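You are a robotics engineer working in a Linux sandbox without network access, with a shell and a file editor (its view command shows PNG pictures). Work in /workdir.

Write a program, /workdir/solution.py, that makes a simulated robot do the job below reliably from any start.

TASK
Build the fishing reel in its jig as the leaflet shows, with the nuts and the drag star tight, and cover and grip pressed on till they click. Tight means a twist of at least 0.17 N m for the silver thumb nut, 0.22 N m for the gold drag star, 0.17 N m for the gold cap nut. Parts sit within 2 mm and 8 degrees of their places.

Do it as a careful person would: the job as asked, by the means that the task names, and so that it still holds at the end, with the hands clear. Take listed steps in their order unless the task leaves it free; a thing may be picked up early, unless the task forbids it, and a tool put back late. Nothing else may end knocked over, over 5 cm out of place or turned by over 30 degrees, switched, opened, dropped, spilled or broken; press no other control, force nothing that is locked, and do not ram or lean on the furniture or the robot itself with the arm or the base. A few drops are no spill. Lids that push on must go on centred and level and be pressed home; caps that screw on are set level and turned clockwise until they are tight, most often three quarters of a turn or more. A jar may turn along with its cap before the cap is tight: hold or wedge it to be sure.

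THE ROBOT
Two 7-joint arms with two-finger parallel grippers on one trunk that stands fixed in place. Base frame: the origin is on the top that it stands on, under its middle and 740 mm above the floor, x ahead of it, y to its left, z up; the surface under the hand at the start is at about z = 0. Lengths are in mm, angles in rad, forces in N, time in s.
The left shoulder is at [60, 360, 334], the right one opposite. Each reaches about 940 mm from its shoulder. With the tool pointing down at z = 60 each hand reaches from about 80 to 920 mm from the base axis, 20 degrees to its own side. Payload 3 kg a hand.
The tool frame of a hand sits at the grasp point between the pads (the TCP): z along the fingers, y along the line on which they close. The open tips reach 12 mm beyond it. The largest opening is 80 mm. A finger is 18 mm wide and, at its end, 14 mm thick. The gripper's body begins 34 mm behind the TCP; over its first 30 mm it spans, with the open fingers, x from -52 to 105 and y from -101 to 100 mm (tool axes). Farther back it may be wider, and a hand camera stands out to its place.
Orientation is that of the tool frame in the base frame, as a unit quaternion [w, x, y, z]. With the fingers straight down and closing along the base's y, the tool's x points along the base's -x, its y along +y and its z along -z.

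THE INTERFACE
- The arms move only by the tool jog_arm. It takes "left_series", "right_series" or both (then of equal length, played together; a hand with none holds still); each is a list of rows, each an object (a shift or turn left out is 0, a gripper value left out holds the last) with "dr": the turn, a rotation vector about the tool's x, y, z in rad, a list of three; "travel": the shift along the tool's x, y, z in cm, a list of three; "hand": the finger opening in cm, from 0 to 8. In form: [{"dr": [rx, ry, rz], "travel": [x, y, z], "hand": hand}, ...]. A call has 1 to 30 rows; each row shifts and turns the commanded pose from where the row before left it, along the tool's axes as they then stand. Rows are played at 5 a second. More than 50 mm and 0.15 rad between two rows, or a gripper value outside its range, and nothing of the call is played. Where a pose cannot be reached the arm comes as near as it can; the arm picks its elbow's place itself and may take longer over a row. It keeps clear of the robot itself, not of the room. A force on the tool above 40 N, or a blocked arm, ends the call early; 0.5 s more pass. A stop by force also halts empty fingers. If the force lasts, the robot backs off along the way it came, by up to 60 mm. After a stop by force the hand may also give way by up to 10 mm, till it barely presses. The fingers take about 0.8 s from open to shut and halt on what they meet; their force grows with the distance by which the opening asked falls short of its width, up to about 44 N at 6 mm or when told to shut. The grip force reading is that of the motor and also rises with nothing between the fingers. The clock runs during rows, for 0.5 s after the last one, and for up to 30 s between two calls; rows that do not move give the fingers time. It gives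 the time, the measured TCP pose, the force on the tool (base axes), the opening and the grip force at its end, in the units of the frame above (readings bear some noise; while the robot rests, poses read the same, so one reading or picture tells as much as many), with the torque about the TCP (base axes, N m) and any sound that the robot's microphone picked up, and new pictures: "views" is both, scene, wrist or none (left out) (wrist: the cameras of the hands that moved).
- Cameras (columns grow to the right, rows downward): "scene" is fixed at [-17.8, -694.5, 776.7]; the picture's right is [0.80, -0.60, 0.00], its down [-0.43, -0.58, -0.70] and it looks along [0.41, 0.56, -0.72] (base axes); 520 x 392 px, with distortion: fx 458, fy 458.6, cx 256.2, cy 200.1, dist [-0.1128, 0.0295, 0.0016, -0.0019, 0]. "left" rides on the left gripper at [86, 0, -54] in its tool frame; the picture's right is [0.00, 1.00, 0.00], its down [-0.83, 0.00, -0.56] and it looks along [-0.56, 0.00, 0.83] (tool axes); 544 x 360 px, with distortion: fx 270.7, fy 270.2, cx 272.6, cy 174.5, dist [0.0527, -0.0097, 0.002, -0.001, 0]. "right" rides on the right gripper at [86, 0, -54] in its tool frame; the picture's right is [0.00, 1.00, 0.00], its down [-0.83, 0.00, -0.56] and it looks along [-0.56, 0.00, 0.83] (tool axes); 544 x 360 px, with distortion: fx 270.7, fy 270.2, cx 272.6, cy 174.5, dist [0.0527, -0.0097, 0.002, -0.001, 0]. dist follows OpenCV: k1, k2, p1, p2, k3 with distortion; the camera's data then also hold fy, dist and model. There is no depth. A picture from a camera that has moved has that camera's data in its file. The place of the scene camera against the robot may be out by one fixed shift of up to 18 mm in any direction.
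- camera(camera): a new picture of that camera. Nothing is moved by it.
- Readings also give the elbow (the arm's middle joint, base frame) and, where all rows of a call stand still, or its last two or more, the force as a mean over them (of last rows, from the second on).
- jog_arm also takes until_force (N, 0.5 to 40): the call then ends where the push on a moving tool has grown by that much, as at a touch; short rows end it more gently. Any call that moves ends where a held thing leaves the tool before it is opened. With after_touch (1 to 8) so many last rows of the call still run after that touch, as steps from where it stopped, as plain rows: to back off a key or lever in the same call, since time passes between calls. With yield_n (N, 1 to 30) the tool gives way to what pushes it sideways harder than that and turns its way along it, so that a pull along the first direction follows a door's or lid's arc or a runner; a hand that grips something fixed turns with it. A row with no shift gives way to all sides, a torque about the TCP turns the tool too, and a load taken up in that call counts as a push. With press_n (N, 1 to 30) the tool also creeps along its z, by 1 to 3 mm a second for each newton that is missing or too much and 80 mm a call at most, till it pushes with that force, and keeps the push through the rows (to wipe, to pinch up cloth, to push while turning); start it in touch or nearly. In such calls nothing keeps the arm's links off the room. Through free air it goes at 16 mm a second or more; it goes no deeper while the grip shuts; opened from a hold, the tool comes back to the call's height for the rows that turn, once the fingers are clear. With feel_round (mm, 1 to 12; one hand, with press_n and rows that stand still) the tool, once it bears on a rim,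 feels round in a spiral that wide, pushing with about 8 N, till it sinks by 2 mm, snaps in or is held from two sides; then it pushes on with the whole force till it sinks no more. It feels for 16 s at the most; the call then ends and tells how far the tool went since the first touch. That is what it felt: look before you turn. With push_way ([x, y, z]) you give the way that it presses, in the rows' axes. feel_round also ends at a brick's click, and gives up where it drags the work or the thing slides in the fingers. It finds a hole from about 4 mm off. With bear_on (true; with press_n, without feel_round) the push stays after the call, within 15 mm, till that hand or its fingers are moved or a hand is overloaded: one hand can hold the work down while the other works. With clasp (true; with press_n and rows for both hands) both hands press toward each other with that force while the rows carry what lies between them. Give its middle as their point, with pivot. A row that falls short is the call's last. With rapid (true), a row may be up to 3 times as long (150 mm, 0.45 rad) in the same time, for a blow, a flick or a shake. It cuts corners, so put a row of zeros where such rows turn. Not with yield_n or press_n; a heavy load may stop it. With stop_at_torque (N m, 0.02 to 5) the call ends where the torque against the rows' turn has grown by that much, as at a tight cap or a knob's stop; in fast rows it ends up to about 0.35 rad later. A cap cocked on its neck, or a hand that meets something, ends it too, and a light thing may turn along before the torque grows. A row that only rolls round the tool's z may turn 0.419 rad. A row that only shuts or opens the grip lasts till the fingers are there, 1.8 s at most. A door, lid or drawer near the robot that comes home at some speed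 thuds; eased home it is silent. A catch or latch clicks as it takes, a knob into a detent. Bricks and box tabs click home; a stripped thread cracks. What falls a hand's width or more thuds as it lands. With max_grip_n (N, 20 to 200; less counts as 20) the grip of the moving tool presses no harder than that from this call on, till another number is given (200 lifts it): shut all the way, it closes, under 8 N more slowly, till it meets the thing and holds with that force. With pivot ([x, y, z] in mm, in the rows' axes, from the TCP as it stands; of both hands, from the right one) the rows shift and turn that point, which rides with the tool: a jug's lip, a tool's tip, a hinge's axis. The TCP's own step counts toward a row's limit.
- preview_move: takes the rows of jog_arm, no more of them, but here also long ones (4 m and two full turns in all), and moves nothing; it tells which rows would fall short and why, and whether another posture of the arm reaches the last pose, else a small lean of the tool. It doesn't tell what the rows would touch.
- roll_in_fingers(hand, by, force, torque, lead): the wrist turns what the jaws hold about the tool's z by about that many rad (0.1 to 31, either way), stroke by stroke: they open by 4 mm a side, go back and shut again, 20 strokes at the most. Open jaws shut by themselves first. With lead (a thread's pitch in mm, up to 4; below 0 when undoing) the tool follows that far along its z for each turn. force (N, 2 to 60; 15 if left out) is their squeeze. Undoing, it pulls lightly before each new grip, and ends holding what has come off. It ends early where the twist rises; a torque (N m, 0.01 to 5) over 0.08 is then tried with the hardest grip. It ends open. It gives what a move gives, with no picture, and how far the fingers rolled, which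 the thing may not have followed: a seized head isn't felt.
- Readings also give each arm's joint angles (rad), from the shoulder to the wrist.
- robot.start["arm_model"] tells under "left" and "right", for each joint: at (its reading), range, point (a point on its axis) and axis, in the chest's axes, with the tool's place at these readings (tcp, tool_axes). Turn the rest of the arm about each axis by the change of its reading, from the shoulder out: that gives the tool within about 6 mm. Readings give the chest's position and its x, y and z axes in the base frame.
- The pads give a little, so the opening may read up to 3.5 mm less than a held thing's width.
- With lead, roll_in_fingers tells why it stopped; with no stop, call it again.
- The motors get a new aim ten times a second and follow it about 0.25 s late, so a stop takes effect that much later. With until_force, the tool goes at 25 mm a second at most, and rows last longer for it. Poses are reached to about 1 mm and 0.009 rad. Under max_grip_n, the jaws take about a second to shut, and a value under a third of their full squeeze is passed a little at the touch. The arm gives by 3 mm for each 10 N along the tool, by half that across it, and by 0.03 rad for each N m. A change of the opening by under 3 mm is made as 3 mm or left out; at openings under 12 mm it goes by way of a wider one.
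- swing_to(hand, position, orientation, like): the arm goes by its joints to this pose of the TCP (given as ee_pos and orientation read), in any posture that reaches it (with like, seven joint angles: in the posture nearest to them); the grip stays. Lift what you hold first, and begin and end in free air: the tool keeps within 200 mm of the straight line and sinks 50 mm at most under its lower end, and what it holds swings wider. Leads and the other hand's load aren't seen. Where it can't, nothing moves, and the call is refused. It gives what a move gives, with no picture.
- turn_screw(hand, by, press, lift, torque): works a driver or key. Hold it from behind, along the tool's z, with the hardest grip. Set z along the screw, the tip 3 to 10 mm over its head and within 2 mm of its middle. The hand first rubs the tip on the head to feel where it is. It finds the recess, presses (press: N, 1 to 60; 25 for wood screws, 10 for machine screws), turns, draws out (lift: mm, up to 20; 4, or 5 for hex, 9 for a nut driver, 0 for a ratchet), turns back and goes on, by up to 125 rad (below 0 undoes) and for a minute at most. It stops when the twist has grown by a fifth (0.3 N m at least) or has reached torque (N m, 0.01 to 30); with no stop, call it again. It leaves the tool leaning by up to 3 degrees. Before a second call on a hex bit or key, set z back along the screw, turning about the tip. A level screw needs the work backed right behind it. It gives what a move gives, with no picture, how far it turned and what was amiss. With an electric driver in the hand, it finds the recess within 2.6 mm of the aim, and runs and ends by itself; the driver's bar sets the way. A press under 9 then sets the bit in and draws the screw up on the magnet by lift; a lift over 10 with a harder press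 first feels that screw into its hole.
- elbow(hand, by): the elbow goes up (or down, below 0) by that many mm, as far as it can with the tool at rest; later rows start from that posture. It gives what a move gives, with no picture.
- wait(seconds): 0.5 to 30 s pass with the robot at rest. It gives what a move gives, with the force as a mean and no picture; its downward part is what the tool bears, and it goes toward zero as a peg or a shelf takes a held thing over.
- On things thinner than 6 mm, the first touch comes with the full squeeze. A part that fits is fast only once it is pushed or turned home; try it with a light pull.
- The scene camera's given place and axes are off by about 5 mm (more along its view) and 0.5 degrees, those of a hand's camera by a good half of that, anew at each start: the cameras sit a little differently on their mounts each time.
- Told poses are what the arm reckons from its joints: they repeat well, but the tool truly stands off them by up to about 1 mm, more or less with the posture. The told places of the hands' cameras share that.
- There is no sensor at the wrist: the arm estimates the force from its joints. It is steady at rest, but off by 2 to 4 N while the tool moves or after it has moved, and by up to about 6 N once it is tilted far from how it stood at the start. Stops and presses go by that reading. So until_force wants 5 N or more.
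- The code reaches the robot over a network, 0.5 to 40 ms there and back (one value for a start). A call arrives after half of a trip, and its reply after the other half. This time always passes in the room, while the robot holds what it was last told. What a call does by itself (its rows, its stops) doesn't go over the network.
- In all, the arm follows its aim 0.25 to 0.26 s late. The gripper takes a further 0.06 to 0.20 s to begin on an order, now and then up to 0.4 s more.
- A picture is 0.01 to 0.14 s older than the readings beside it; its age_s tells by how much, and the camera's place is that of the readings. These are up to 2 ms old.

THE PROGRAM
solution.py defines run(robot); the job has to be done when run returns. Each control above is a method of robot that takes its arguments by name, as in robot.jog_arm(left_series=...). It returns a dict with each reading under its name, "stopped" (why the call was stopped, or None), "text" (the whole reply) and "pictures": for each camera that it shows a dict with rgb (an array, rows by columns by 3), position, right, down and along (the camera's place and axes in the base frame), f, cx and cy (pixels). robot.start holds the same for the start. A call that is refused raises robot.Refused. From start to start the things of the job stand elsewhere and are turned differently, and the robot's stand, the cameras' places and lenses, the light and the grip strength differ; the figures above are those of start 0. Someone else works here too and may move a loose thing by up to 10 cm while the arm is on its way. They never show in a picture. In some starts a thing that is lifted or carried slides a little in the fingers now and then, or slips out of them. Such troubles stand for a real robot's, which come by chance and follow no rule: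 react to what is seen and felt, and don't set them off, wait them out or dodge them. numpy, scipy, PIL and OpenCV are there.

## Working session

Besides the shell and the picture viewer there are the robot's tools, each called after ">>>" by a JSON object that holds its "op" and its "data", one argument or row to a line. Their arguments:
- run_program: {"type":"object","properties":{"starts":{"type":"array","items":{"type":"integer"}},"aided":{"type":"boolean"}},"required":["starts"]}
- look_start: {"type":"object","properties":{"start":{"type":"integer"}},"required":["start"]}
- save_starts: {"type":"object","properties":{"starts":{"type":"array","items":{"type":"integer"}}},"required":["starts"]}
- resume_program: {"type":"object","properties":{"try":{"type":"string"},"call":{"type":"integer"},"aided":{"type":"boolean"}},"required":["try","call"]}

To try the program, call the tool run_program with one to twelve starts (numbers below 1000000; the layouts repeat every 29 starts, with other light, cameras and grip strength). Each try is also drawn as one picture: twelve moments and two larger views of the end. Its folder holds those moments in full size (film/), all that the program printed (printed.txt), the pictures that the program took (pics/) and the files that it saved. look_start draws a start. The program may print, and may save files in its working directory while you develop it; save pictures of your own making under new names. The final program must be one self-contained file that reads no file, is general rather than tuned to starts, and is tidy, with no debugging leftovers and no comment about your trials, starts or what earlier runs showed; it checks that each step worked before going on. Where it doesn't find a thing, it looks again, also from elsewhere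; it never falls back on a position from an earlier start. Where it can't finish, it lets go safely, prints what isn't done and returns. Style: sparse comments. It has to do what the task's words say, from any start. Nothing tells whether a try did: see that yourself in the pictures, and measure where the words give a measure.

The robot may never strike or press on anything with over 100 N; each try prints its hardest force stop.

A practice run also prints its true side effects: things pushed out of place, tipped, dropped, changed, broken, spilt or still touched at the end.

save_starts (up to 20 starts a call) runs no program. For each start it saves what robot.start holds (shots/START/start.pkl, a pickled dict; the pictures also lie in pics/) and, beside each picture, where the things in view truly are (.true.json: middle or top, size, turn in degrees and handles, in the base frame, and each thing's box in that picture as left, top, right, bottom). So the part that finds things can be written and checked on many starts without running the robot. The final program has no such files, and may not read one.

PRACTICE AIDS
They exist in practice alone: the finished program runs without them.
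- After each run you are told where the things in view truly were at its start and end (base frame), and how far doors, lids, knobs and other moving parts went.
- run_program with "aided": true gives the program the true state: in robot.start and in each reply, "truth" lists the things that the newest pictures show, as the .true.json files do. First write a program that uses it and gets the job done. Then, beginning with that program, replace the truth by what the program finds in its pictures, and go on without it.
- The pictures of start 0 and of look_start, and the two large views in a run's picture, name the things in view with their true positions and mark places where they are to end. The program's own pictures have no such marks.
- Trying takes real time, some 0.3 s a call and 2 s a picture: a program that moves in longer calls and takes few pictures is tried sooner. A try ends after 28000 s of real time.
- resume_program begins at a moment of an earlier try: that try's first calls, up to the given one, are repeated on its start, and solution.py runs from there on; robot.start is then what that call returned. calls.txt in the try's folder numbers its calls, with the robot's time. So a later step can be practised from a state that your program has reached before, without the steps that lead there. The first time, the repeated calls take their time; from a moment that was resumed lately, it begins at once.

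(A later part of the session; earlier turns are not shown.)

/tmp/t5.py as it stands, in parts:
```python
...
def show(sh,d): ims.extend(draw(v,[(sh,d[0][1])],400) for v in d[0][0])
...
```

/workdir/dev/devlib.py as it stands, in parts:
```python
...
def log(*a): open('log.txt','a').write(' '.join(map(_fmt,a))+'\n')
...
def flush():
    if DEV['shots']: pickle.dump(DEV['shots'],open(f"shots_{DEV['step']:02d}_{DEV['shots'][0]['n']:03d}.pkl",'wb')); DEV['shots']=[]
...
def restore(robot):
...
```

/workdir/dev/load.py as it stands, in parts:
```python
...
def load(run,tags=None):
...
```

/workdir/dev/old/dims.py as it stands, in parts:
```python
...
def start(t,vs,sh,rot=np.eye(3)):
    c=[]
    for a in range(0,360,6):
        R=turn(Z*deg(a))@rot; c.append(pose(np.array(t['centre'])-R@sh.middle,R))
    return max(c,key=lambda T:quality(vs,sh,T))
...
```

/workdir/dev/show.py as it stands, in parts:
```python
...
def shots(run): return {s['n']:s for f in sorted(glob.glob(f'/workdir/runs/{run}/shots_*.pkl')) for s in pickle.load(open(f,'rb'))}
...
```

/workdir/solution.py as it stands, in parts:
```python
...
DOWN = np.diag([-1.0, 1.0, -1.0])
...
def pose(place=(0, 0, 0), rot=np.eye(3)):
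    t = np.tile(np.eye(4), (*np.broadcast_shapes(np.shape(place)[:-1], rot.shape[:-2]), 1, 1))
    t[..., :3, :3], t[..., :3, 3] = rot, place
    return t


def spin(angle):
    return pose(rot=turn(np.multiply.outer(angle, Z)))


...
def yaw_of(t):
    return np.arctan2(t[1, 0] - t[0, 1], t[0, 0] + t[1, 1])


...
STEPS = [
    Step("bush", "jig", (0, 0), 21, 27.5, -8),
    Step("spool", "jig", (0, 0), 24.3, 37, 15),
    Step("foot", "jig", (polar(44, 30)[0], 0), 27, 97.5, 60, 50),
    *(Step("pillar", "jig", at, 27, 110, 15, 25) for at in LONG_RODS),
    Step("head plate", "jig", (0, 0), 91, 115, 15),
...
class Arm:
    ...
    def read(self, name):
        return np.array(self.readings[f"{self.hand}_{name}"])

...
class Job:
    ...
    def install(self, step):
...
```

```bash
cd /workdir/dev; cat plan.py work.py
```

```text
Plan = namedtuple("Plan", "cost arm width gap pick pick_joints goal place_joints drop hold")
RISES = np.array([0, 3, 6, 10, 14, 18, 23, 28, 34, 41, 50, 62, 76, 92, 110.0])
HOVER, STROKE = 45.0, deg(60)


@cache
def holds_of(kind, site, lean):
    """The site's frames, and the ways to set the leaning pads on it: cost, tool pose, and the frames that allow it."""
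    frames = pose([*site.at, 0]) @ spin(deg(site.azimuths))
    offsets = lattice(np.arange(-9, 10, 3), [0], np.arange(site.low - 10, site.high + 13, 1.5)).reshape(-1, 3)
    tools = pose(offsets, turn(Y * deg(lean)) @ DOWN)
    line = into_tools(tools, np.arange(site.low + 0.25, site.high, 0.5)[:, None] * Z)
    touch = (np.abs(line[..., 0]) < 7.5) & (np.abs(line[..., 2] - 2) < 9.6)
    share = np.minimum(touch.sum(1) / 2 / min(site.high - site.low, 15), 1)
    middle = (line * touch[..., None]).sum(1) / np.maximum(touch.sum(1), 1)[:, None]
    costs = site.cost + 3 * (1 - share) + 0.08 * np.abs(middle[:, 0]) + 0.04 * np.abs(middle[:, 2] - 2)
    holds = []
    for i in sorted(np.flatnonzero(share > 0.4), key=lambda i: costs[i]):
        fits = hand_distance(into_tools(frames @ tools[i], shape_of(kind).shell), site.width + 4).min(1) > 1.4
        holds += [(costs[i], tools[i], fits)] * bool(fits.any())
    return frames, holds


def downs_of(part):
    """Ways for a part to rest: as usual, else on its side."""
    return usual_down(part.kind), *[d for d in part.shape.rests if abs(d @ usual_down(part.kind)) < 0.5][:1]


def squeeze_cost(room, over):
    return np.where((room > 0.8) & (over > 0.3), 0.5 * np.maximum(0, 4 - room) ** 1.5 + np.maximum(0, 2 - over), np.inf)


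class Planner:
    """Finds an arm and a hold with which a part can be both picked up and set down."""

    def __init__(self, arms, room):
        self.arms, self.room = arms, room

    def reach(self, arm, tools, rise, roll=0.0):
        """Postures for the tool poses from which the arm can rise and roll on, and their costs."""
        flat = tools.reshape(-1, 4, 4)
        q, cost = np.zeros((len(flat), 7)), np.full(len(flat), np.inf)
        stretch = np.linalg.norm(flat[:, :3, 3] - arm.chain.point[0], axis=1)
        ok = (flat[:, 2, 2] < -0.4) & (stretch < 900)
        if ok.any():
            q[ok], cost[ok] = arm.postures(flat[ok])
        cost += np.maximum(0, stretch - 600) / 200
        for goals in (shifted(flat, Z * rise), flat @ spin(roll))[:1 + bool(roll)]:
            ok = np.isfinite(cost)
            if ok.any():
                there, slack = arm.chain.solve(goals[ok], q[ok], rounds=16)
                fine = (slack > 0.05) & (arm.link_room(there, arm.other.home) > 2)
                cost[ok] += np.where(fine, 4 * np.maximum(0, 0.25 - slack), np.inf)
        return q.reshape(*tools.shape[:-2], 7), cost.reshape(tools.shape[:-2])

    def swept(self, tools, gap, points, rises):
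        """The cost of each tool pose at each rise, for a hand that comes straight down to it."""
        room, over = self.room.hand_room(shifted(tools[:, None], rises[:, None] * Z).reshape(-1, 4, 4), gap, points, 6.0)
        room = np.minimum.accumulate(room.reshape(len(tools), -1)[:, ::-1], 1)[:, ::-1]
        return squeeze_cost(room, over.reshape(room.shape))

    def pick_costs(self, tools, width, part, others):
        gaps = np.minimum(width + np.array([14, 7]), 80)
        costs = [self.swept(tools, gap, np.vstack([others, part.points]), np.array([0, 12, 27, HOVER]))[:, 0] for gap in gaps]
        shut = self.swept(tools, width, others, np.zeros(1))[:, 0]
        return np.min(costs, 0) + shut / 2, gaps[np.argmin(costs, 0)]

    def place_costs(self, tools, width, others, drop, roll):
        costs = self.swept(tools, min(width + 6, 80), others, RISES) + np.where(RISES <= drop, 0.06 * RISES, np.inf)
        for angle in np.linspace(0, roll, 4)[1:] if roll else ():
            costs[:, 0] = np.maximum(costs[:, 0], self.swept(tools @ spin(angle), width + 6, others, RISES[:1])[:, 0])
        return costs.min(1), RISES[costs.argmin(1)]

    def plan(self, part, goals, lean=0, drop=0, rise=HOVER, roll=0.0, limit=np.inf):
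        """The best way to bring the part to one of the goals, or None."""
        starts, best = part.pose @ twins(part.kind), None
        others = self.room.points([part])
        ends = [others[cKDTree(places[:, :3, 3]).query(others)[0] < 260] for places in (starts, goals)]
        leans = [0] if roll else (-8, *range(-180, 180, 15))
        for price, site, slant in sorted((site.cost + abs(slant - lean) / 20, site, slant) for site in SITES[part.kind] for slant in leans):
            frames = pose([*site.at, 0]) @ spin(deg(site.azimuths))
            sides = [places[:, None] @ frames for places in (starts, goals)]
            rough = [side @ pose(Z * site.high, turn(Y * deg(slant)) @ DOWN) for side in sides]
            if price >= limit or not ((rough[0][..., 2, 2] < -0.4).any(0) & (rough[1][..., 2, 2] < -0.4).any(0)).any():
                continue
            joints, picks = map(np.array, zip(*(self.reach(arm, rough[0], HOVER) for arm in self.arms)))
            if np.isinf(picks).all():
                continue
            later, places = map(np.array, zip(*(self.reach(arm, rough[1], rise, roll) for arm in self.arms)))
            for cost, hold, fits in holds_of(part.kind, site, slant)[1]:
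                cost += price - site.cost
                if roll and hold[0, 3]:
                    continue
                up, down = picks + np.where(fits, 0, np.inf), places.copy()
                gap, fall = np.zeros(up.shape[1:]), np.zeros(down.shape[1:])
                use = (cost + down + up.min(1, keepdims=True) < limit).any(0)
                down[:, ~use] = np.inf
                if use.any():
                    extra, fall[use] = self.place_costs(sides[1][use] @ hold, site.width, ends[1], drop, roll)
                    down[:, use] += extra
                use = (cost + up + down.min(1, keepdims=True) < limit).any(0)
                if not use.any():
                    continue
                extra, gap[use] = self.pick_costs(sides[0][use] @ hold, site.width, part, ends[0])
                up[:, use] += extra
                up[:, ~use] = np.inf
                totals = cost + up.min(1) + down.min(1)
                a, f = np.unravel_index(totals.argmin(), totals.shape)
                if totals[a, f] < limit:
                    s, g = up[a, :, f].argmin(), down[a, :, f].argmin()
                    best = Plan(totals[a, f], self.arms[a], site.width, gap[s, f], sides[0][s, f] @ hold, joints[a][s, f],
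                                goals[g], later[a][g, f], fall[g, f], frames[f] @ hold)
                    limit = best.cost - 0.15
        return best

    def spots(self, part, count=3):
        """Level free places in good reach of both arms."""
        cells = lattice(np.arange(150, 520, 15), self.room.jig.pose[1, 3] + np.arange(-360, 361, 15), [0]).reshape(-1, 3)
        size = np.linalg.norm(part.shape.high[:2] - part.shape.middle[:2]) + 6
        cells[:, 2] = self.room.floor(cells, size)
        points = self.room.points([part])
        free = cKDTree(points[points[:, 2] < 110, :2]).query(cells[:, :2])[0] - size
        reach = np.array([np.linalg.norm((cells - arm.chain.point[0])[:, :2], axis=1) for arm in self.arms])
        worth = np.minimum(free, 60) - 0.3 * np.maximum(0, 350 - reach.min(0)) - 0.05 * np.maximum(0, reach.max(0) - 550)
        worth[(cells[:, 2] != self.room.floor(cells, -size)) | (cells[:, 2] > 10) | (free < 10)] = -np.inf
        spots = []
        while len(spots) < count and np.isfinite(worth).any():
            spots.append(cells[worth.argmax()])
            worth[np.linalg.norm(cells - spots[-1], axis=1) < 90] = -np.inf
        return np.array(spots)

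    def rest_goals(self, part, down):
        rots = spin(deg(np.arange(0, 360, 30))) @ pose(rot=align(down, -Z))
        lift = Z * (part.shape.corners @ down).max() - rots[:, :3, :3] @ part.shape.middle * [1, 1, 0]
        goals = shifted(rots, self.spots(part)[:, None] + lift).reshape(-1, 4, 4)
        return goals if abs(down[2]) > 0.9 or part.kind in SPINS else (goals[:, None] @ twins(part.kind, 2)).reshape(-1, 4, 4)

    def put_down(self, arm):
        """A free place for what the arm holds, and the posture for it."""
        part, others = arm.load, self.room.points()
        for down in (*downs_of(part), max(part.shape.rests, key=lambda d: -(arm.tool @ arm.load_pose)[2, :3] @ d)):
            goals = self.rest_goals(part, down)
            tools = goals @ inv(arm.load_pose)
            q, cost = self.reach(arm, tools, HOVER)
            ok = np.isfinite(cost)
            if ok.any():
                cost[ok] += self.place_costs(tools[ok], arm.gap, others, 3, 0)[0] + 0.1 * np.linalg.norm(q[ok] - arm.joints, axis=1)
            if np.isfinite(cost).any():
                return goals[cost.argmin()], q[cost.argmin()]
        raise Trouble(f"there is no place to put the {part.kind} down")
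class Job:
    def __init__(self, robot):
        self.room, readings = Room(), dict(robot.start)
        self.arms = [Arm(robot, readings, hand, self.room) for hand in ("left", "right")]
        self.arms[0].other, self.arms[1].other = self.arms[::-1]
        self.bench, self.planner = Bench(self.arms, self.room), Planner(self.arms, self.room)

    def host(self, step):
        return next(t for t in (self.room.jig, *self.room.built) if t.kind == step.host)

    def seat(self, step):
        host = self.host(step).pose
        at = apply(host, np.array([*step.at, (step.entry - host[2, 3])]))
        return pose([*at[:2], step.seat]) @ spin(yaw_of(host))

    def choose(self, part, step):
        """A plan that puts the part in its place, or else one that sets it down more handily."""
        screw = step.finish == "screw"
        goals = self.seat(step) @ twins(part.kind, 36 if screw else None)
        direct = self.planner.plan(part, goals, step.lean, step.drop, step.entry - step.seat + 20, STROKE * screw, 9 + 3 * part.moves)
        if direct:
            return direct, True
        for down in downs_of(part):
            aside = self.planner.plan(part, self.planner.rest_goals(part, down), drop=3)
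            if aside:
                return aside, False
        raise Trouble(f"the {part.kind} cannot be taken hold of")

    def pick(self, part, plan, earlier):
        arm, planned = plan.arm, part.pose
        arm.grip(plan.gap)
        views = self.bench.stereo(arm, shifted(plan.pick, Z * HOVER), plan.pick_joints, part.middle, [part])
        if self.bench.shown(part, views[-1:])[0] < 0.1:
            raise Trouble(f"the {part.kind} was moved")
        self.bench.review(views, part)
        self.bench.shown(part, earlier + views)
        settle(part, earlier + views, self.room, [0.8] * len(earlier) + [0.08] * len(views))
        tool = part.pose @ inv(planned) @ plan.pick
        log("pick", part.kind, "shift", part.middle - apply(planned, part.shape.middle), "tilt", np.degrees(tilt_of(part.pose)), "q", quality(part, views), [sharpness(part.shape, part.pose, [v]) for v in earlier + views])
        for view in views:
            note(view, "pick", [part])
        arm.move(shifted(tool, Z * 30), shifted(tool, Z * 12), until_force=12)
        reply = arm.jog(tool, step=3, until_force=8)
        if arm.tool[2, 3] - tool[2, 3] > 2.5:
            raise Trouble(f"something is in the way at the {part.kind}")
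        arm.grip(0)
        log("  gap", arm.gap, plan.width, arm.read("finger_force"), (inv(tool) @ arm.tool)[:3, 3], arm.read("contact_force"), reply["stopped"])
        if not -3 < arm.gap - plan.width < 2:
            raise Trouble(f"the {part.kind} is not held as it should be")
        self.room.parts.remove(part)
        held = inv(arm.tool) @ part.pose
        arm.load, arm.load_gap = part, arm.gap
        arm.load_pose = shifted(held, Y * ((inv(plan.pick) @ planned)[1, 3] - held[1, 3]))
        arm.load_seen = self.in_hand(arm, arm.look(), arm.load_pose)
        arm.move(shifted(arm.aim, Z * HOVER), step=12)

    def in_hand(self, arm, view, guess):
        """Where the picture shows the held part, in the tool's frame."""
        shape = arm.load.shape
        view.screen([])
        found = climb(lambda p: total(shape, view.tool @ p, [view]), guess[None], inv(guess)[:3, 3], (2, 0, 4, 0, 0.1, 0), 10)[0]
        fits = [refine(shape, view.tool @ p, [view], (0.5, 0.3, 2, 0.003, 0.05, 0.003), slack=0.01, axes=view.tool) for p in (guess, found)]
        marks = [sharpness(shape, fit, [view]) + 0.5 * quality(Thing(arm.load.kind, fit), [view])[0] for fit in fits]
        fit = inv(view.tool) @ fits[int(marks[1] > marks[0] + 0.03)]
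        log("  in hand", [[(inv(view.tool) @ f @ inv(guess))[:3, 3], np.degrees(rotvec((inv(view.tool) @ f @ inv(guess))[:3, :3]))[1]] for f in fits], marks, "gap", arm.gap)
        note(view, "held", [Thing(arm.load.kind, view.tool @ fit)])
        return fit

    def has_slid(self, arm, view):
        seen = self.in_hand(arm, view, arm.load_seen)
        before, now = (view.project(apply(view.tool @ p, arm.load.shape.corners)) for p in (arm.load_seen, seen))
        log("   px", np.linalg.norm(now - before, axis=1).mean())
        if np.linalg.norm(now - before, axis=1).mean() < 1.2:
            return False
        arm.load_pose, arm.load_seen = seen @ inv(arm.load_seen) @ arm.load_pose, seen
        return True

    def lowest_hover(self, arm, tool, q, rise):
        tools = shifted(tool, (rise + np.arange(0, 130, 8.0))[:, None] * Z)
        joints, slack = arm.chain.solve(tools, q, rounds=20)
        ok = (arm.free_room(joints, arm.other.home) > 12) & (slack > 0.03)
        best = ok.argmax() if ok.any() else (slack > 0.03).sum() - 1
        return tools[best], joints[best]

    def set_down(self, arm):
        goal, q = self.planner.put_down(arm)
        hover, q = self.lowest_hover(arm, goal @ inv(arm.load_pose), q, 25)
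        arm.other.park()
        arm.travel(q, hover)
        self.has_slid(arm, arm.look())
        tool = goal @ inv(arm.load_pose)
        arm.move(pose([*tool[:2, 3], hover[2, 3]], tool[:3, :3]), shifted(tool, Z * 10), until_force=12)
        arm.jog(shifted(tool, -Z * 2), step=2, until_force=6)
        part = self.let_go(arm, hover)
        part.pose, part.moves = goal, part.moves + 1
        self.room.parts.append(part)

    def let_go(self, arm, hover):
        part, arm.load = arm.load, None
        arm.grip(max(arm.load_gap + 7, 13))
        arm.jog(shifted(arm.aim, Z * max(10, hover[2, 3] - arm.aim[2, 3])), step=12, until_force=15)
        return part

    def mount(self, arm, plan, step, twin):
        part, host = arm.load, self.host(step)
        depth = step.entry - step.seat
        hover, q = self.lowest_hover(arm, self.seat(step) @ twin @ inv(arm.load_pose), plan.place_joints, depth + 25)
        views = self.bench.stereo(arm, hover, q, self.seat(step)[:3, 3] + Z * depth, [host])
        self.has_slid(arm, views[-1])
        for view in views:
            view.screen([*(t for t in self.room.built if t.middle[2] > host.pose[2, 3] and t is not host), Thing(part.kind, view.tool @ arm.load_pose)])
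        before = host.pose
        host.pose = refine(host.shape, host.pose, views, (1, 1, 0.5, 0.001, 0.001, 0.01), (3, 2, 1.5, 1.5), 0.08)
        log("  host", host.kind, host.pose[:3, 3] - before[:3, 3], np.degrees(rotvec(host.pose[:3, :3] @ before[:3, :3].T)), [sharpness(host.shape, host.pose, [v]) for v in views])
        for view in views:
            note(view, "host", [host])
        for _ in range(3):
            tool = self.seat(step) @ twin @ inv(arm.load_pose)
            arm.move(pose([*tool[:2, 3], max(arm.aim[2, 3], tool[2, 3] + depth + 6)], tool[:3, :3]), shifted(tool, Z * (depth + 6)), step=5, until_force=10)
            if not self.has_slid(arm, arm.look()):
                break
        checkpoint(self, "entry", plan=plan, twin=twin, tool=tool, hover=hover)
        self.insert(arm, plan, step, tool, hover, twin)

    def lower(self, arm, height, pace=2.0):
        """Go straight down; False if the part bears on something before."""
        for _ in range(12):
            reply = arm.jog(shifted(arm.aim, Z * (height - arm.aim[2, 3])), step=pace, until_force=8)
            level = arm.tool[2, 3]
            log("   lower", level - height, arm.read("contact_force"), (reply["stopped"] or "")[:60], heard(reply))
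            if level < height + 1:
                return True
            arm.jog(shifted(arm.aim, Z * (level - 2.5 - arm.aim[2, 3])), step=1.25)
            if arm.tool[2, 3] > level - 1:
                break
        return False

    def feel(self, arm, centre):
        """Bear lightly on the rim and circle outward until the part sinks."""
        level = arm.tool[2, 3]
        angles = np.sqrt(np.arange(20, 1000, 14.0))
        spiral = centre + np.c_[np.cos(angles), np.sin(angles)] * angles[:, None] * 0.1
        for i, arc in enumerate(np.array_split(spiral, len(spiral) // 3)):
            arm.jog(*pose(np.c_[arc, np.full(len(arc), level - 2.2)], arm.aim[:3, :3]))
            if arm.tool[2, 3] < level - 1.1:
                log("   felt", i, arm.tool[:2, 3] - centre, arm.read("contact_force"))
                arm.jog(pose([*arm.tool[:2, 3], level - 2.2], arm.aim[:3, :3]))
                return True
        log("   felt nothing")
        return False

    def insert(self, arm, plan, step, tool, hover, twin):
        release = tool[2, 3] + max(plan.drop, 3)
        if step.finish:
            return
        for _ in range(4):
            if self.lower(arm, release, 3) or arm.tool[2, 3] < tool[2, 3] + 4 or not self.feel(arm, tool[:2, 3]):
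                break
        log("  inserted", arm.tool[:3, 3] - tool[:3, 3], "drop", plan.drop)
        if arm.tool[2, 3] > max(release + 3, tool[2, 3] + step.entry - step.seat - 3):
            raise Trouble(f"the {step.kind} does not go in")
        place = arm.tool @ arm.load_pose
        part = self.let_go(arm, hover)
        self.check(arm, part, step, place)

    def check(self, arm, part, step, place):
        part.pose = pose(self.seat(step)[:3, 3]) @ spin(yaw_of(place) if place[2, 2] > 0 else yaw_of(self.seat(step)))
        self.room.built.append(part)
        views = []
        for slope in (50, 35):
            views += self.bench.scout.look_at(part.middle, 160, views, slope, [arm], [part])
        self.bench.shown(part, views)
        places = shifted(part.pose, np.arange(-3, step.entry - step.seat + 8)[:, None] * Z)
        scores = gain(part.shape, places, views)
        fit = refine(part.shape, places[scores.argmax()], views, (1, 1, 2, 0.02, 0.02, 0.05))
        log("  check", fit[:3, 3] - part.pose[:3, 3], np.degrees(rotvec(fit[:3, :3] @ part.pose[:3, :3].T)), quality(part, views), sharpness(part.shape, fit, views), "best", scores.argmax() - 3, truth(part.kind, self.room.jig.pose))
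        part.pose = fit
        for view in views:
            note(view, "check", [part])

    def recover(self):
        for arm in self.arms:
            if arm.load and arm.gap < arm.load_gap - 2:
                self.bench.missing.append(arm.load.kind)
                arm.load = None
                arm.grip(30)
                arm.jog(shifted(arm.aim, Z * 40), until_force=15)
                self.bench.search(arm.tool[:3, 3])
            elif arm.load:
                raise Trouble("still held")
            elif not arm.parked:
                arm.grip(max(arm.gap + 7, 13))
                arm.jog(shifted(arm.aim, Z * 40), step=12, until_force=15)

    def install(self, step):
        for attempt in range(6):
            try:
                if step.kind not in [p.kind for p in self.room.parts]:
                    self.bench.search()
                part = next((p for p in self.room.parts if p.kind == step.kind), None)
                if not part:
                    break
                views = self.bench.inspect(part)
                for view in views:
                    note(view, "inspect", [part])
                t0 = time.process_time()
                plan, direct = self.choose(part, step)
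                log("plan", part.kind, part.middle, np.degrees(tilt_of(part.pose)), direct, plan.cost, plan.arm.hand, "drop", plan.drop, "hold", plan.hold[:3, 3], "lean", np.degrees(np.arcsin(plan.hold[2, 0])), "cpu", time.process_time() - t0)
                twin = inv(self.seat(step)) @ plan.goal
                part.pose = plan.pick @ inv(plan.hold)
                self.pick(part, plan, views)
                if direct:
                    return self.mount(plan.arm, plan, step, twin)
                self.set_down(plan.arm)
            except Trouble as trouble:
                log("TROUBLE", trouble)
                self.recover()
        raise Trouble(f"the {step.kind} is not in place")
```

```bash
cd /workdir/dev; cat devlib.py devrun.py exp.py show.py build.sh t_find.py load.py fake.py; cat /tmp/t24.py; ls /workdir/runs
```

```text
import pickle, time, traceback, glob, os, sys
np.set_printoptions(suppress=True, precision=2, legacy='1.25', linewidth=200)
NAMES={'brass spool bush':'bush','green braid spool':'spool','reel foot':'foot','frame pillar':'pillar','reel head plate':'head plate','steel pinion':'pinion','brass main gear':'gear','black drag washer':'black washer','steel drag washer':'steel washer','flanged drag sleeve':'sleeve','crank arm':'crank','silver thumb nut':'nut','black gear cover':'cover','gold drag star':'star','gold cap nut':'cap','black crank grip':'grip'}
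DEV=dict(n=0,step=0,shots=[],t0=time.time(),calls=0,time=0)
def _fmt(a):
    if isinstance(a,(float,np.floating)): return f'{a:.2f}'
    if isinstance(a,(list,tuple)): return '('+' '.join(map(_fmt,a))+')'
    if isinstance(a,np.ndarray): return _fmt(a.tolist())
    return str(a)
def log(*a): open('log.txt','a').write(' '.join(map(_fmt,a))+'\n')
def truth(kind,jig): return [(t['centre']-jig[:3,3],t['size']) for t in DEV['last'].get('truth') or [] if NAMES.get(t['name'])==kind and np.linalg.norm((t['centre']-jig[:3,3])[:2])<70]
def heard(reply): return {k:v for k,v in reply.items() if 'sound' in k or 'hear' in k} or ''
_call=Arm.call
def _c(self,name,**kw):
    try: r=_call(self,name,**kw)
    except Trouble as e:
        open('trace.txt','a').write(f"  refused {self.hand} {name} {_fmt(kw.get('position',''))} like {_fmt(kw.get('like',''))} from {_fmt(self.joints)} {e}\n"); raise
    DEV['calls']+=1; DEV['last']=r
    if name!='camera':
        o={k:(len(v) if k.endswith('series') else _fmt(v)) for k,v in kw.items() if k not in('hand','orientation')}
        open('trace.txt','a').write(f"{DEV['calls']} {r.get('time_s')} {self.hand} {name} {o} -> {_fmt(self.tool[:3,3])} q {_fmt(self.joints)} F {_fmt(self.read('contact_force'))} gap {self.gap} {heard(r)} {(r['stopped'] or '')[:110]}\n")
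    if r.get('stopped') and ('limit' in r['stopped'] or 'block' in r['stopped']): log('!! FORCE',DEV['calls'],self.hand,name,r['stopped'][:120])
    return r
Arm.call=_c
_look=Arm.look
def _rec(self):
    v=_look(self); p=dict(DEV['last']['pictures'][self.hand]); v.raw=p['rgb']; v.n=DEV['n']; DEV['n']+=1
    DEV['shots'].append(dict(p,n=v.n,hand=self.hand,tool=v.tool,gap=v.gap,mount=self.mount.copy(),white=self.white,bare=np.packbits(v.bare),truth=DEV['last'].get('truth'),notes=[],load=self.load and (self.load.kind,self.load_pose))); v.rec=DEV['shots'][-1]
    return v
Arm.look=_rec
def note(view,tag,things): view.rec['notes'].append((tag,[(t.kind,t.pose.copy()) for t in things]))
def flush():
    if DEV['shots']: pickle.dump(DEV['shots'],open(f"shots_{DEV['step']:02d}_{DEV['shots'][0]['n']:03d}.pkl",'wb')); DEV['shots']=[]
def checkpoint(job,tag,**kw):
    rd=job.arms[0].readings; room=job.room; T=lambda ts:[(t.kind,t.pose,t.moves) for t in ts]
    if 'plan' in kw: kw['plan']=tuple(kw['plan']._replace(arm=kw['plan'].arm.hand))
    st=dict(tag=tag,step=DEV['step'],calls=DEV['calls'],n=DEV['n'],rd={k:v for k,v in rd.items() if k!='pictures'},jig=room.jig.pose,leaflet=room.leaflet.pose,boards=T(room.boards),parts=T(room.parts),built=T(room.built),mat=room.mat,missing=job.bench.missing,
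            arms=[(a.mount,a.white,a.aim,a.load and a.load.kind,a.load_pose,a.load_seen,a.load_gap) for a in job.arms],kw=kw)
    pickle.dump(st,open(f"state_{DEV['calls']:04d}.pkl",'wb')); log('== call',DEV['calls'],tag,DEV['step'],'t',rd['time_s'],'real',time.time()-DEV['t0'])
def restore(robot):
    key=lambda r:(round(r['time_s'],1),tuple(np.round(r['left_joint angles'],2)),tuple(np.round(r['right_joint angles'],2)))
    S=[pickle.load(open(f,'rb')) for f in sorted(glob.glob('/workdir/runs/*/state_*.pkl'),key=os.path.getmtime)[::-1][:1500]]
    if 'time_s' in robot.start: st=min(S,key=lambda s:abs(s['rd']['time_s']-robot.start['time_s'])/50+sum(np.abs(np.array(s['rd'][k])-robot.start[k]).sum() for k in ('left_joint angles','right_joint angles') if k in robot.start))
    else: st=min(S,key=lambda s:abs(s['calls']-RESUME_CALL))
    class R:
        Refused=robot.Refused; start=dict(st['rd'],pictures={h:dict(rgb=np.full((360,544,3),99,np.uint8)) for h in('left','right')})
        def __getattr__(s,k): return getattr(robot,k)
    job=Job(R()); room=job.room
    def U(ts):
        out=[Thing(k,p) for k,p,_ in ts]
        for t,x in zip(out,ts): t.moves=x[2]
        return out
    room.jig,room.leaflet,room.boards,room.parts,room.built,room.mat=Thing('jig',st['jig']),Thing('leaflet',st['leaflet']),U(st['boards']),U(st['parts']),U(st['built']),st['mat']; job.bench.missing=st['missing']
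    for a,(m,w,aim,k,lp,*x) in zip(job.arms,st['arms']): a.mount,a.white,a.aim,a.load,a.load_pose,a.load_seen,a.load_gap=m,w,aim,k and Thing(k,a.tool@lp),lp,*(x or (lp,20))
    if 'plan' in st['kw']: p=Plan(*st['kw']['plan']); st['kw']['plan']=p._replace(arm=job.arms[p.arm=='right'])
    DEV.update(step=st['step'],calls=st['calls'],n=st['n']); log('resumed',st['tag'],st['step'],st['calls'],st['rd']['time_s'],robot.start.get('time_s'))
    return job,st
LAST=6
def run(robot):
    try:
        if robot.start.get('time_s',1)>0:
            job,st=restore(robot)
            if st['tag']=='entry':
                k=st['kw']; job.insert(k['plan'].arm,k['plan'],STEPS[st['step']],k['tool'],k['hover'],k['twin']); flush(); DEV['step']+=1
        else:
            job=Job(robot); job.bench.learn(); flush()
            log('mat',job.room.mat,'jig',job.room.jig.pose[:2,3],'missing',job.bench.missing)
        while DEV['step']<LAST:
            job.arms[0].call('wait',seconds=0.5); checkpoint(job,'step'); job.install(STEPS[DEV['step']]); flush(); DEV['step']+=1
        for a in job.arms: a.park()
    except Exception: log(traceback.format_exc())
    flush(); print('end at step',DEV['step'])
def run(robot):
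    try:
        job,st=restore(robot); k=st['kw']; arm=k['plan'].arm; tool=k['tool']
        def tell(tag,r): log(tag,(r['stopped'] or '')[:100],'off',arm.tool[:3,3]-tool[:3,3],'aim',arm.aim[:3,3]-tool[:3,3],'F',arm.read('contact_force'),'M',r.get(arm.hand+'_mean force',''),heard(r))
        top=arm.aim; way=(-Z@arm.aim[:3,:3]).tolist()
        log(sorted(robot.start))
        for i in range(16):
            tell('step',arm.jog(shifted(arm.aim,-Z),rest=3))
            if arm.read('contact_force')[2]>9: break
        v=job.bench.scout
        arm.jog(top,step=3)
        for d in ([0,1,0],[0,-1.6,0],[1.2,0,0]):
            arm.jog(shifted(top,np.array(d)),rest=2); tell('offset',arm.jog(shifted(arm.aim,-Z*12),step=1,until_force=8)); tell(' rest',arm.jog(rest=3))
            arm.jog(pose([*arm.aim[:2,3],top[2,3]],top[:3,:3]),step=3); arm.jog(top)
        for step in (1,2,3,5):
            arm.jog(shifted(top,np.array([0,3.,0])),rest=2); tell(f'rim {step}',arm.jog(shifted(arm.aim,-Z*12),step=step,until_force=8)); tell(' rest',arm.jog(rest=3))
            if step==5:
                r=arm.jog(rest=2,press_n=8,feel_round=4,push_way=way); tell('feel',r); log(r['text'][-600:])
            arm.jog(pose([*arm.aim[:2,3],top[2,3]],top[:3,:3]),step=3); arm.jog(top)
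        job.in_hand(arm,arm.look(),'end')
    except Exception: log(traceback.format_exc())
    flush()
# usage: show.py run n1 n2 ... [crop]  -> /tmp/m.png ; without numbers lists the shots
exec(open('/workdir/dev/load.py').read())
np.set_printoptions(suppress=True,legacy='1.25',precision=1,linewidth=200)
def shots(run): return {s['n']:s for f in sorted(glob.glob(f'/workdir/runs/{run}/shots_*.pkl')) for s in pickle.load(open(f,'rb'))}
def view_of(s):
    v=View(s,s['hand'],s['tool'],s['gap'],s['mount'],s['white']); v.s=s; v.bare=np.unpackbits(s['bare']).reshape(360,544); v.free=v.bare.copy(); return v
if __name__=='__main__' and sys.argv[0].endswith('show.py'):
    S=shots(sys.argv[1]); a=sys.argv[2:]; crop='crop' in a; raw='raw' in a; ns=[int(x) for x in a if x.isdigit()]
    if not ns:
        for n,s in S.items():
            if s['notes'] or 'all' in a: print(n,s['hand'],s['tool'][:3,3],[(t,[k for k,_ in th]) for t,th in s['notes']])
    ims=[]
    for n in ns:
        s=S[n]; v=view_of(s); T=[Thing(k,p) for _,th in s['notes'] for k,p in th]
        if crop and T:
            c=v.project(T[0].middle); r=int(np.clip(1.3*T[0].shape.radius*270/np.linalg.norm(T[0].middle-v.eye),35,130)); sc=max(2,round(240/r))
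            im=draw(v,[] if raw else T,sc=sc); x,y=np.clip(c,r,v.size-r).astype(int); im=cv2.resize(im[(y-r)*sc:(y+r)*sc,(x-r)*sc:(x+r)*sc],(480,480),interpolation=cv2.INTER_AREA)
        else: im=draw(v,[] if raw else T)
        im=np.ascontiguousarray(im); cv2.putText(im,f"{n} {' '.join(t for t,_ in s['notes'])}",(4,16),0,0.5,(255,255,0),1); ims.append(im)
    if ims:
        h=max(i.shape[0] for i in ims); w=max(i.shape[1] for i in ims); ims=[np.pad(i,((0,h-i.shape[0]),(0,w-i.shape[1]),(0,0))) for i in ims]; c=min(3,len(ims)) if len(ims)!=4 else 2
        ims+=[0*ims[0]]*(-len(ims)%c); cv2.imwrite('/tmp/m.png',np.vstack([np.hstack(ims[i:i+c]) for i in range(0,len(ims),c)])[...,::-1])
def state(run,call=None):
    f=sorted(glob.glob(f'/workdir/runs/{run}/state_*.pkl')); st=pickle.load(open(f[-1] if call is None else f'/workdir/runs/{run}/state_{call:04d}.pkl','rb'))
    rd=dict(st['rd'],pictures={h:dict(rgb=np.full((360,544,3),99,np.uint8)) for h in('left','right')}); room=Room(); arms=[Arm(None,rd,h,room) for h in('left','right')]; arms[0].other,arms[1].other=arms[::-1]
    U=lambda ts:[Thing(k,p) for k,p,*_ in ts]
    room.jig,room.leaflet,room.boards,room.parts,room.built,room.mat=Thing('jig',st['jig']),Thing('leaflet',st['leaflet']),U(st['boards']),U(st['parts']),U(st['built']),st['mat']
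    return room,arms,st
#!/bin/bash
cd /workdir/dev; : > ../solution.py
for f in geo shape parts steps view hand kin room arm match find scout plan bench work "$@"; do cat $f.py >> ../solution.py; printf '\n\n' >> ../solution.py; done
python3 -m py_compile ../solution.py
sys_argv=__import__('sys').argv
exec(open('/workdir/dev/show.py').read())
def dataset(run):
    if run in RUNS:
        V,room=scene(run,['survey']); T=truth_of(load(run,['survey','high'])[0]); return V,room,T
    room,arms,st=state(run,int(sorted(glob.glob(f'/workdir/runs/{run}/state_*.pkl'))[0][-8:-4])); room.parts=[]
    S={s['n']:s for s in pickle.load(open(f'/workdir/runs/{run}/shots_00_000.pkl','rb'))}; V=[]
    for s in S.values():
        s['mount']=st['arms'][s['hand']=='right'][0]; v=view_of(s)
        if 270<v.eye[2]<330 and len(V)<21 and s['n']>=14: V.append(v)
    return V,room,truth_of([view_of(s) for s in S.values()])
if 't_find' in sys.argv[0]:
  for run in sys.argv[1:]:
    V,room,T=dataset(run); t0=time.time(); out=[]
    for kinds in [[k] for k in LARGE]+[SMALL]:
        for p in find_parts(kinds,V,room):
            for v in V: v.screen(room.things([p]))
            q=quality(p,V); sh=sharpness(p.shape,p.pose,V); room.parts.append(p)
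            d=min([np.linalg.norm(np.array(t['centre'][:2])-p.middle[:2]) for t in T if NAMES[t['name']]==p.kind] or [-1])
            out.append(f"{'**' if d>(32 if p.kind in('foot','crank') else 6) else ''}{p.kind[:7]} {d:.0f} q{q[0]:.2f} s{sh:.2f}"+(f" t{np.degrees(tilt_of(p.pose)):.0f}" if tilt_of(p.pose)>.1 else ''))
    print(run,len(out),f'{time.time()-t0:.0f}s',' | '.join(out),flush=True)
# dev: build Views from recorded shots
import pickle,sys,time,glob,os,json
for f in 'geo shape parts steps view hand kin room arm match find scout plan'.split(): exec(open(f'/workdir/dev/{f}.py').read())
sys.path.insert(0,'/workdir/dev'); from mos import mosaic
NAMES={'brass spool bush':'bush','green braid spool':'spool','reel foot':'foot','frame pillar':'pillar','reel head plate':'head plate','steel pinion':'pinion','brass main gear':'gear','black drag washer':'black washer','steel drag washer':'steel washer','flanged drag sleeve':'sleeve','crank arm':'crank','silver thumb nut':'nut','black gear cover':'cover','gold drag star':'star','gold cap nut':'cap','black crank grip':'grip'}
RUNS=['010_start8','010_start14']+[f'011_start{k}' for k in (0,4,5,8,9,11,12,16,17,18)]
def load(run,tags=None):
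    k=int(run.split('start')[1]); S=pickle.load(open(f'/workdir/runs/{run}/shots.pkl','rb')); st=pickle.load(open(f'/workdir/shots/{k}/start.pkl','rb'))
    ch={h:Chain(st['arm_model'][h],np.array(st['chest position']),st['chest axes']) for h in('left','right')}
    M={h:np.eye(4) for h in ch}; V=[]
    for n,s in enumerate(S):
        if tags and s['tag'] not in tags: continue
        h=s['cam']; v=View(s,h,s['tools'][h],s['gaps'][h],M[h],white_of(st['pictures'][h])); v.s=s; v.tag=s['tag']; v.n=n
        for c in finger_clouds(v.gap): v.cover(v.bare,apply(v.tool,c),4)
        for g in ch:
            _,b,r=link_balls(ch[g],ch[g].solve(s['tools'][g],swivel=0.)[0])
            for p,q in list(zip(b[0],r))[:15]: v.cover(v.bare,p+q*OUTLOOKS[::5],4)
        V.append(v)
    return V,M
def draw(v,things,im=None,sc=1,col=(255,0,255)):
    if im is None: im=cv2.resize(v.s['rgb'],None,fx=sc,fy=sc,interpolation=cv2.INTER_CUBIC)
    for t in things:
        i=t.shape.seen_edges(apply(inv(t.pose),v.eye))[0]; P=apply(t.pose,t.shape.point[i]); P=P[apply(inv(v.frame),P)[:,2]>5]
        for x,y in np.round((v.project(P)+.5)*sc-.5).astype(int):
            if 0<=x<im.shape[1] and 0<=y<im.shape[0]: im[y,x]=col
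    return im
def scene(run,tags):
    V,M=load(run,tags); c=pickle.load(open(f'/workdir/runs/{run}/cal.pkl','rb'))
    for h in M: M[h][:]=c['M'][h]
    room=Room(); st=pickle.load(open(f'/workdir/shots/{run.split("start")[1]}/start.pkl','rb')); room.arms=[Arm(None,st,h,room) for h in('left','right')]; room.arms[0].other,room.arms[1].other=room.arms[::-1]; room.jig=Thing('jig',c['jig']); room.leaflet=Thing('leaflet',c['lf']); room.boards=[Thing(k,p) for k,p in zip(('left board','right board'),c['B'])]
    y=c['jig'][1,3]; room.mat=np.array([[0,y-600],[700,y+600]])
    for v in V:
        for a,b in (((700,-900),(700,y+600)),((-200,y+600),(700,y+600)),((-200,y-600),(700,y-600))):
            for p,q in zip(np.linspace(a,b,12)[:-1],np.linspace(a,b,12)[1:]):
                o=np.array([0,-400,0.]) if a[1]==y-600 and b[1]==a[1] else Z*280
                v.cover(v.bare,np.array([[*p,0],[*q,0],[*p,0]+o,[*q,0]+o]),1)
    return V,room
def truth_of(V): return list({(t['name'],tuple(t['centre'])):t for v in V for t in v.s['truth'] or [] if t['name'] in NAMES}.values())
# dev: kinematic stand-in for the robot, for dry runs
import pickle,glob,json
class Fake:
    class Refused(Exception): pass
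    def __init__(s,k):
        s.start=pickle.load(open(f'/workdir/shots/{k}/start.pkl','rb')); s.r=dict(s.start); s.n=0
        s.ch={h:Chain(s.start['arm_model'][h],np.array(s.start['chest position']),s.start['chest axes']) for h in('left','right')}
        s.truth=[t for f in glob.glob(f'/workdir/shots/{k}/pics/*.true.json') for t in json.load(open(f))['things']]+[dict(name='reel tail plate',centre=[285,0,60])]
        s.r['stopped']=None
    def set(s,h,q):
        T=s.ch[h].forward(q)[0][0]; s.n+=1
        s.r.update({h+'_joint angles':list(q),h+'_ee_pos':list(T[:3,3]),h+'_orientation':Rotation.from_matrix(T[:3,:3]).as_quat(scalar_first=True)}); return dict(s.r)
    def swing_to(s,hand,position,orientation,like): return s.set(hand,np.array(like))
    def jog_arm(s,**kw):
        for h in('left','right'):
            q=np.array(s.r[h+'_joint angles']); T=s.ch[h].forward(q)[0][0]
            for r in kw.get(h+'_series',[]):
                T=T@pose(np.array(r.get('travel',[0,0,0]))*10,turn(r.get('dr',[0,0,0])))
                if 'hand' in r: s.r[h+'_finger_gap']=r['hand']*10
                q=s.ch[h].solve(T,q,rounds=8)[0][0]
            s.set(h,q)
        return dict(s.r)
    def camera(s,camera): return dict(s.r,truth=s.truth)
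exec(open('/workdir/dev/show.py').read())
for run in sys.argv[1:]:
    S=shots(run); last=None
    for n,s in S.items():
        if s['load']:
            k,lp=s['load']; 
            if last!=k or not S[n-1]['load']: lp0=lp
            last=k; P=s['tool']@lp0; m=apply(P,shape_of(k).middle)
            T=[t for t in s['truth'] if NAMES.get(t['name'])==k]
            if T:
                t=min(T,key=lambda t:np.linalg.norm(t['centre']-m)); d=t['centre']-m
                print(run[-7:],n,k,[x for x,_ in s['notes']],'world',d,'tool',d@s['tool'][:3,:3],'tilt',t['tilt'],round(np.degrees(tilt_of(P)),1),'gap',s['gap'])
002_start1
003_start1
004_start2
006_start2
007_start0
007_start2
008_start14
008_start8
009_start14
009_start8
010_start14
010_start8
011_start0
011_start11
011_start12
011_start16
011_start17
011_start18
011_start4
011_start5
011_start8
011_start9
012_start0
012_start2
013_start0
014_start0
014_start2
014_start4
014_start8
```

```bash
cd /workdir/runs/014_start2; ls; tail -25 log.txt | cut -c1-330; tail -22 calls.txt | cut -c1-200; tail -12 trace.txt | cut -c1-300
```

```text
calls.txt
film
film.png
log.txt
pics
printed.txt
shots_00_000.pkl
shots_00_036.pkl
shots_01_044.pkl
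shots_02_055.pkl
shots_03_073.pkl
shots_04_083.pkl
shots_05_094.pkl
solution.py
state_0092.pkl
state_0116.pkl
state_0126.pkl
state_0156.pkl
state_0165.pkl
state_0220.pkl
state_0232.pkl
state_0256.pkl
state_0265.pkl
state_0291.pkl
state_0308.pkl
state_0337.pkl
trace.txt
   lower 1.14 (-0.30 -0.60 -0.90)  
   lower 0.74 (-0.40 -0.90 -1.20)  
  inserted (-0.26 0.03 10.74) drop 10.00
  check (-0.94 -0.20 1.51) (0.12 0.11 0.62) (0.26 1.04) 0.49 best 1 (((-14.68 41.65 59.45) (13.00 13.00 64.00)) ((-15.68 -41.35 59.45) (13.00 13.00 64.00)))
== call 308 step 5 t 534.70 real 1097.83
plan head plate (408.43 151.98 47.17) 0.00 True 0.06 left drop 0.00 hold (-25.00 0.00 45.00) lean 15.00 cpu 0.59
pick head plate shift (-0.02 0.25 0.08) tilt 0.00 q (0.58 1.98) (0.32 0.39 0.20 0.21)
  gap 11.80 12 17.00 (-0.65 -0.24 -0.02) (2.80 0.70 1.20) None
  in hand (((-0.20 0.17 -0.05) 0.19) ((-3.77 0.26 5.96) 1.62)) (0.22 0.30) gap 11.80
  in hand (((0.24 -0.16 -0.33) -0.28) ((-2.52 -0.08 2.70) 2.85)) (0.46 0.49) gap 11.80
   px 3.57
  host jig (0.34 0.26 -0.42) (-0.00 0.00 -0.20) (0.55 0.63)
  in hand (((0.24 -0.07 -0.15) -0.20) ((-1.24 -0.11 2.60) 1.22)) (0.43 0.48) gap 11.80
   px 3.40
  in hand (((-0.04 0.03 0.12) -0.07) ((0.65 0.02 -0.68) -1.03)) (0.42 0.39) gap 11.80
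   px 0.44
== call 337 entry 5 t 572.60 real 1177.87
   lower 12.90 (2.70 -0.90 0.60) stopped in row 7 (left hand): the force on the tool changed  
   felt 5 (-1.26 -1.03) (-0.30 0.70 3.30)
   lower 11.00 (-0.20 -1.30 3.20) stopped in row 3 (left hand): the force on the tool changed  
   felt 18 (-1.96 -0.33) (3.20 1.20 2.80)
   lower 9.70 (-0.10 -0.60 0.40) stopped in row 3 (left hand): the force on the tool changed  
   felt nothing
  inserted (3.44 -0.63 13.10) drop 0.00
  check (-0.04 0.01 0.56) (0.16 -0.25 -0.40) (0.79 1.89) 0.31 best 0 (((0.98 -0.61 128.87) (104.00 104.00 75.00)))
380 621.0 s jog_arm
381 622.1 s jog_arm
382 623.2 s jog_arm
383 624.3 s jog_arm
384 625.4 s jog_arm
385 626.5 s jog_arm
386 627.6 s jog_arm
387 628.8 s jog_arm
388 629.9 s jog_arm
389 631.0 s jog_arm
390 632.1 s jog_arm
391 633.2 s jog_arm
392 634.3 s jog_arm
393 635.4 s jog_arm
394 636.8 s jog_arm
395 640.5 s jog_arm
396 642.4 s swing_to
397 642.4 s camera
398 644.8 s swing_to
399 644.8 s camera
400 647.5 s swing_to
401 650.0 s swing_to
388 629.9 left jog_arm {'left_series': 3} -> (261.70 2.50 154.70) q (1.05 -0.07 0.03 2.69 -0.40 0.52 -1.36) F (5.30 0.60 3.30) gap 11.8  
389 631.0 left jog_arm {'left_series': 3} -> (260.60 1.10 154.30) q (1.06 -0.07 0.03 2.69 -0.40 0.52 -1.35) F (4.50 1.70 2.70) gap 11.8  
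390 632.1 left jog_arm {'left_series': 3} -> (261.60 -0.80 153.80) q (1.06 -0.06 0.03 2.68 -0.39 0.53 -1.36) F (1.30 2.20 0.20) gap 11.8  
391 633.2 left jog_arm {'left_series': 3} -> (263.20 -1.20 153.90) q (1.06 -0.05 0.03 2.68 -0.39 0.53 -1.37) F (-0.10 2.20 -0.20) gap 11.8  
392 634.3 left jog_arm {'left_series': 3} -> (264.30 -0.90 154.10) q (1.05 -0.05 0.03 2.68 -0.39 0.53 -1.37) F (-2.90 3.40 1.40) gap 11.8  
393 635.4 left jog_arm {'left_series': 3} -> (265.60 0.80 154.90) q (1.05 -0.06 0.03 2.68 -0.39 0.53 -1.38) F (-0.60 1.00 1.90) gap 11.8  
394 636.8 left jog_arm {'left_series': 1, 'max_grip_n': '20'} -> (265.70 0.80 155.00) q (1.05 -0.06 0.03 2.68 -0.39 0.53 -1.38) F (2.90 -1.30 -0.70) gap 18.9  
395 640.5 left jog_arm {'left_series': 7, 'until_force': '15'} -> (266.70 1.40 233.10) q (1.07 -0.26 0.03 2.64 -0.27 0.76 -1.49) F (0.10 2.00 -1.20) gap 18.9  
396 642.4 left swing_to {'position': '(297.78 22.73 202.47)', 'like': '(0.90 -0.21 0.01 2.71 0.47 0.59 -1.57)'} -> (297.80 23.00 202.80) q (0.90 -0.21 0.02 2.71 0.47 0.59 -1.57) F (1.00 -1.10 0.40) gap 18.9  
398 644.8 left swing_to {'position': '(289.62 -1.60 206.45)', 'like': '(1.01 -0.15 -0.00 2.60 0.01 0.70 -2.67)'} -> (289.20 -1.20 206.60) q (0.98 -0.15 0.02 2.60 0.01 0.70 -2.67) F (1.60 1.40 2.10) gap 18.9  
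400 647.5 left swing_to {'position': '(431.60 154.79 444.47)', 'like': '(0.49 -0.42 0.01 2.22 0.00 1.36 -1.33)'} -> (431.60 155.10 444.30) q (0.50 -0.43 -0.00 2.22 0.00 1.35 -1.33) F (1.30 -0.90 -0.50) gap 18.9  
401 650.0 left swing_to {'position': '(320.00 360.00 660.00)', 'like': '(-0.00 -0.70 0.00 1.83 -0.00 2.01 -0.00)'} -> (319.90 360.10 660.20) q (-0.02 -0.70 0.01 1.83 0.00 2.00 -0.01) F (1.60 -0.10 0.60) gap 18.9  
```

View /workdir/start0/pics/000_scene.png

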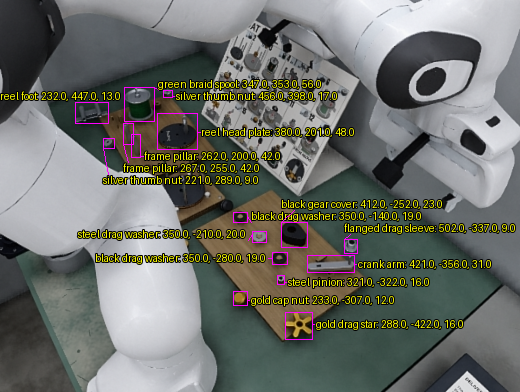

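```bash
cd /workdir/dev; grep -l roll_in old/* ../runs/*/solution.py 2>/dev/null; grep -h -i "roll" ../runs/00*/printed.txt | cut -c1-400 | head -12
python3 - <<'E'
import re
s=open('devlib.py').read()
s=s.replace("start=dict(st['rd'],pictures=","start=dict({**st['rd'],**{k:v for k,v in robot.start.items() if k!='pictures'}},pictures=")
open('devlib.py','w').write(s)
exec(open('/workdir/dev/show.py').read())
st=pickle.load(open('/workdir/runs/014_start2/state_0337.pkl','rb'))
S=shots('014_start2'); hp=[p for s in S.values() for t,th in s['notes'] if t=='check' for k,p in th if k=='head plate'][-1]
print(hp, st['jig'], np.degrees(yaw_of(hp)), np.degrees(yaw_of(st['jig'])))
st['built'].append(('head plate',pose([*hp[:2,3],91.5])@spin(yaw_of(hp)),0)); st.update(tag='step',step=6,calls=401,kw={},n=max(S)+1)
st['rd']['time_s']=650.0; st['rd']['left_joint angles']=[-0.02,-0.70,0.01,1.83,0.00,2.00,-0.01]
st['arms']=[(m,w,pose([320,360*s,660.],DOWN),None,None,None,None) for (m,w,*_),s in zip(st['arms'],(1,-1))]
print([(k,p[:3,3]) for k,p,_ in st['parts']])
pickle.dump(st,open('/workdir/runs/014_start2/state_0401.pkl','wb'))
E
cat > exp.py <<'E'
def run(robot):
    try:
        job,st=restore(robot)
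        job.insert=lambda *a:None
        job.install(STEPS[6])
    except Exception: log(traceback.format_exc())
    flush()
E
./build.sh devlib exp
```

```text
[[  1.    0.   -0.  285.2]
 [ -0.    1.   -0.    1. ]
 [  0.    0.    1.   91.6]
 [  0.    0.    0.    1. ]] [[  1.    0.    0.  285. ]
 [ -0.    1.    0.    0.6]
 [ -0.   -0.    1.    0.1]
 [  0.    0.    0.    1. ]] -0.5277370072565492 -0.09623261517812194
[('crank', array([416. , -87.7,  10.7])), ('cover', array([421.9,   1. ,   0. ])), ('star', array([ 289.9, -416.5,   12.2])), ('gear', array([ 510.9, -439.3,    0.2])), ('nut', array([220.1, 126.8,   0.1])), ('nut', array([332. , 407.5,  10.6])), ('pinion', array([ 146. , -109.6,    0. ])), ('steel washer', array([ 349.5, -209.8,   18.1])), ('sleeve', array([ 183.4, -312.2,    0.2])), ('black washer', array([ 350. , -279.6,   18.1])), ('black washer', array([ 349.6, -139.7,   18. ])), ('grip', array([ 360. , -334.2,   10.3])), ('cap', array([320.5, -91.2,   0.1]))]
```

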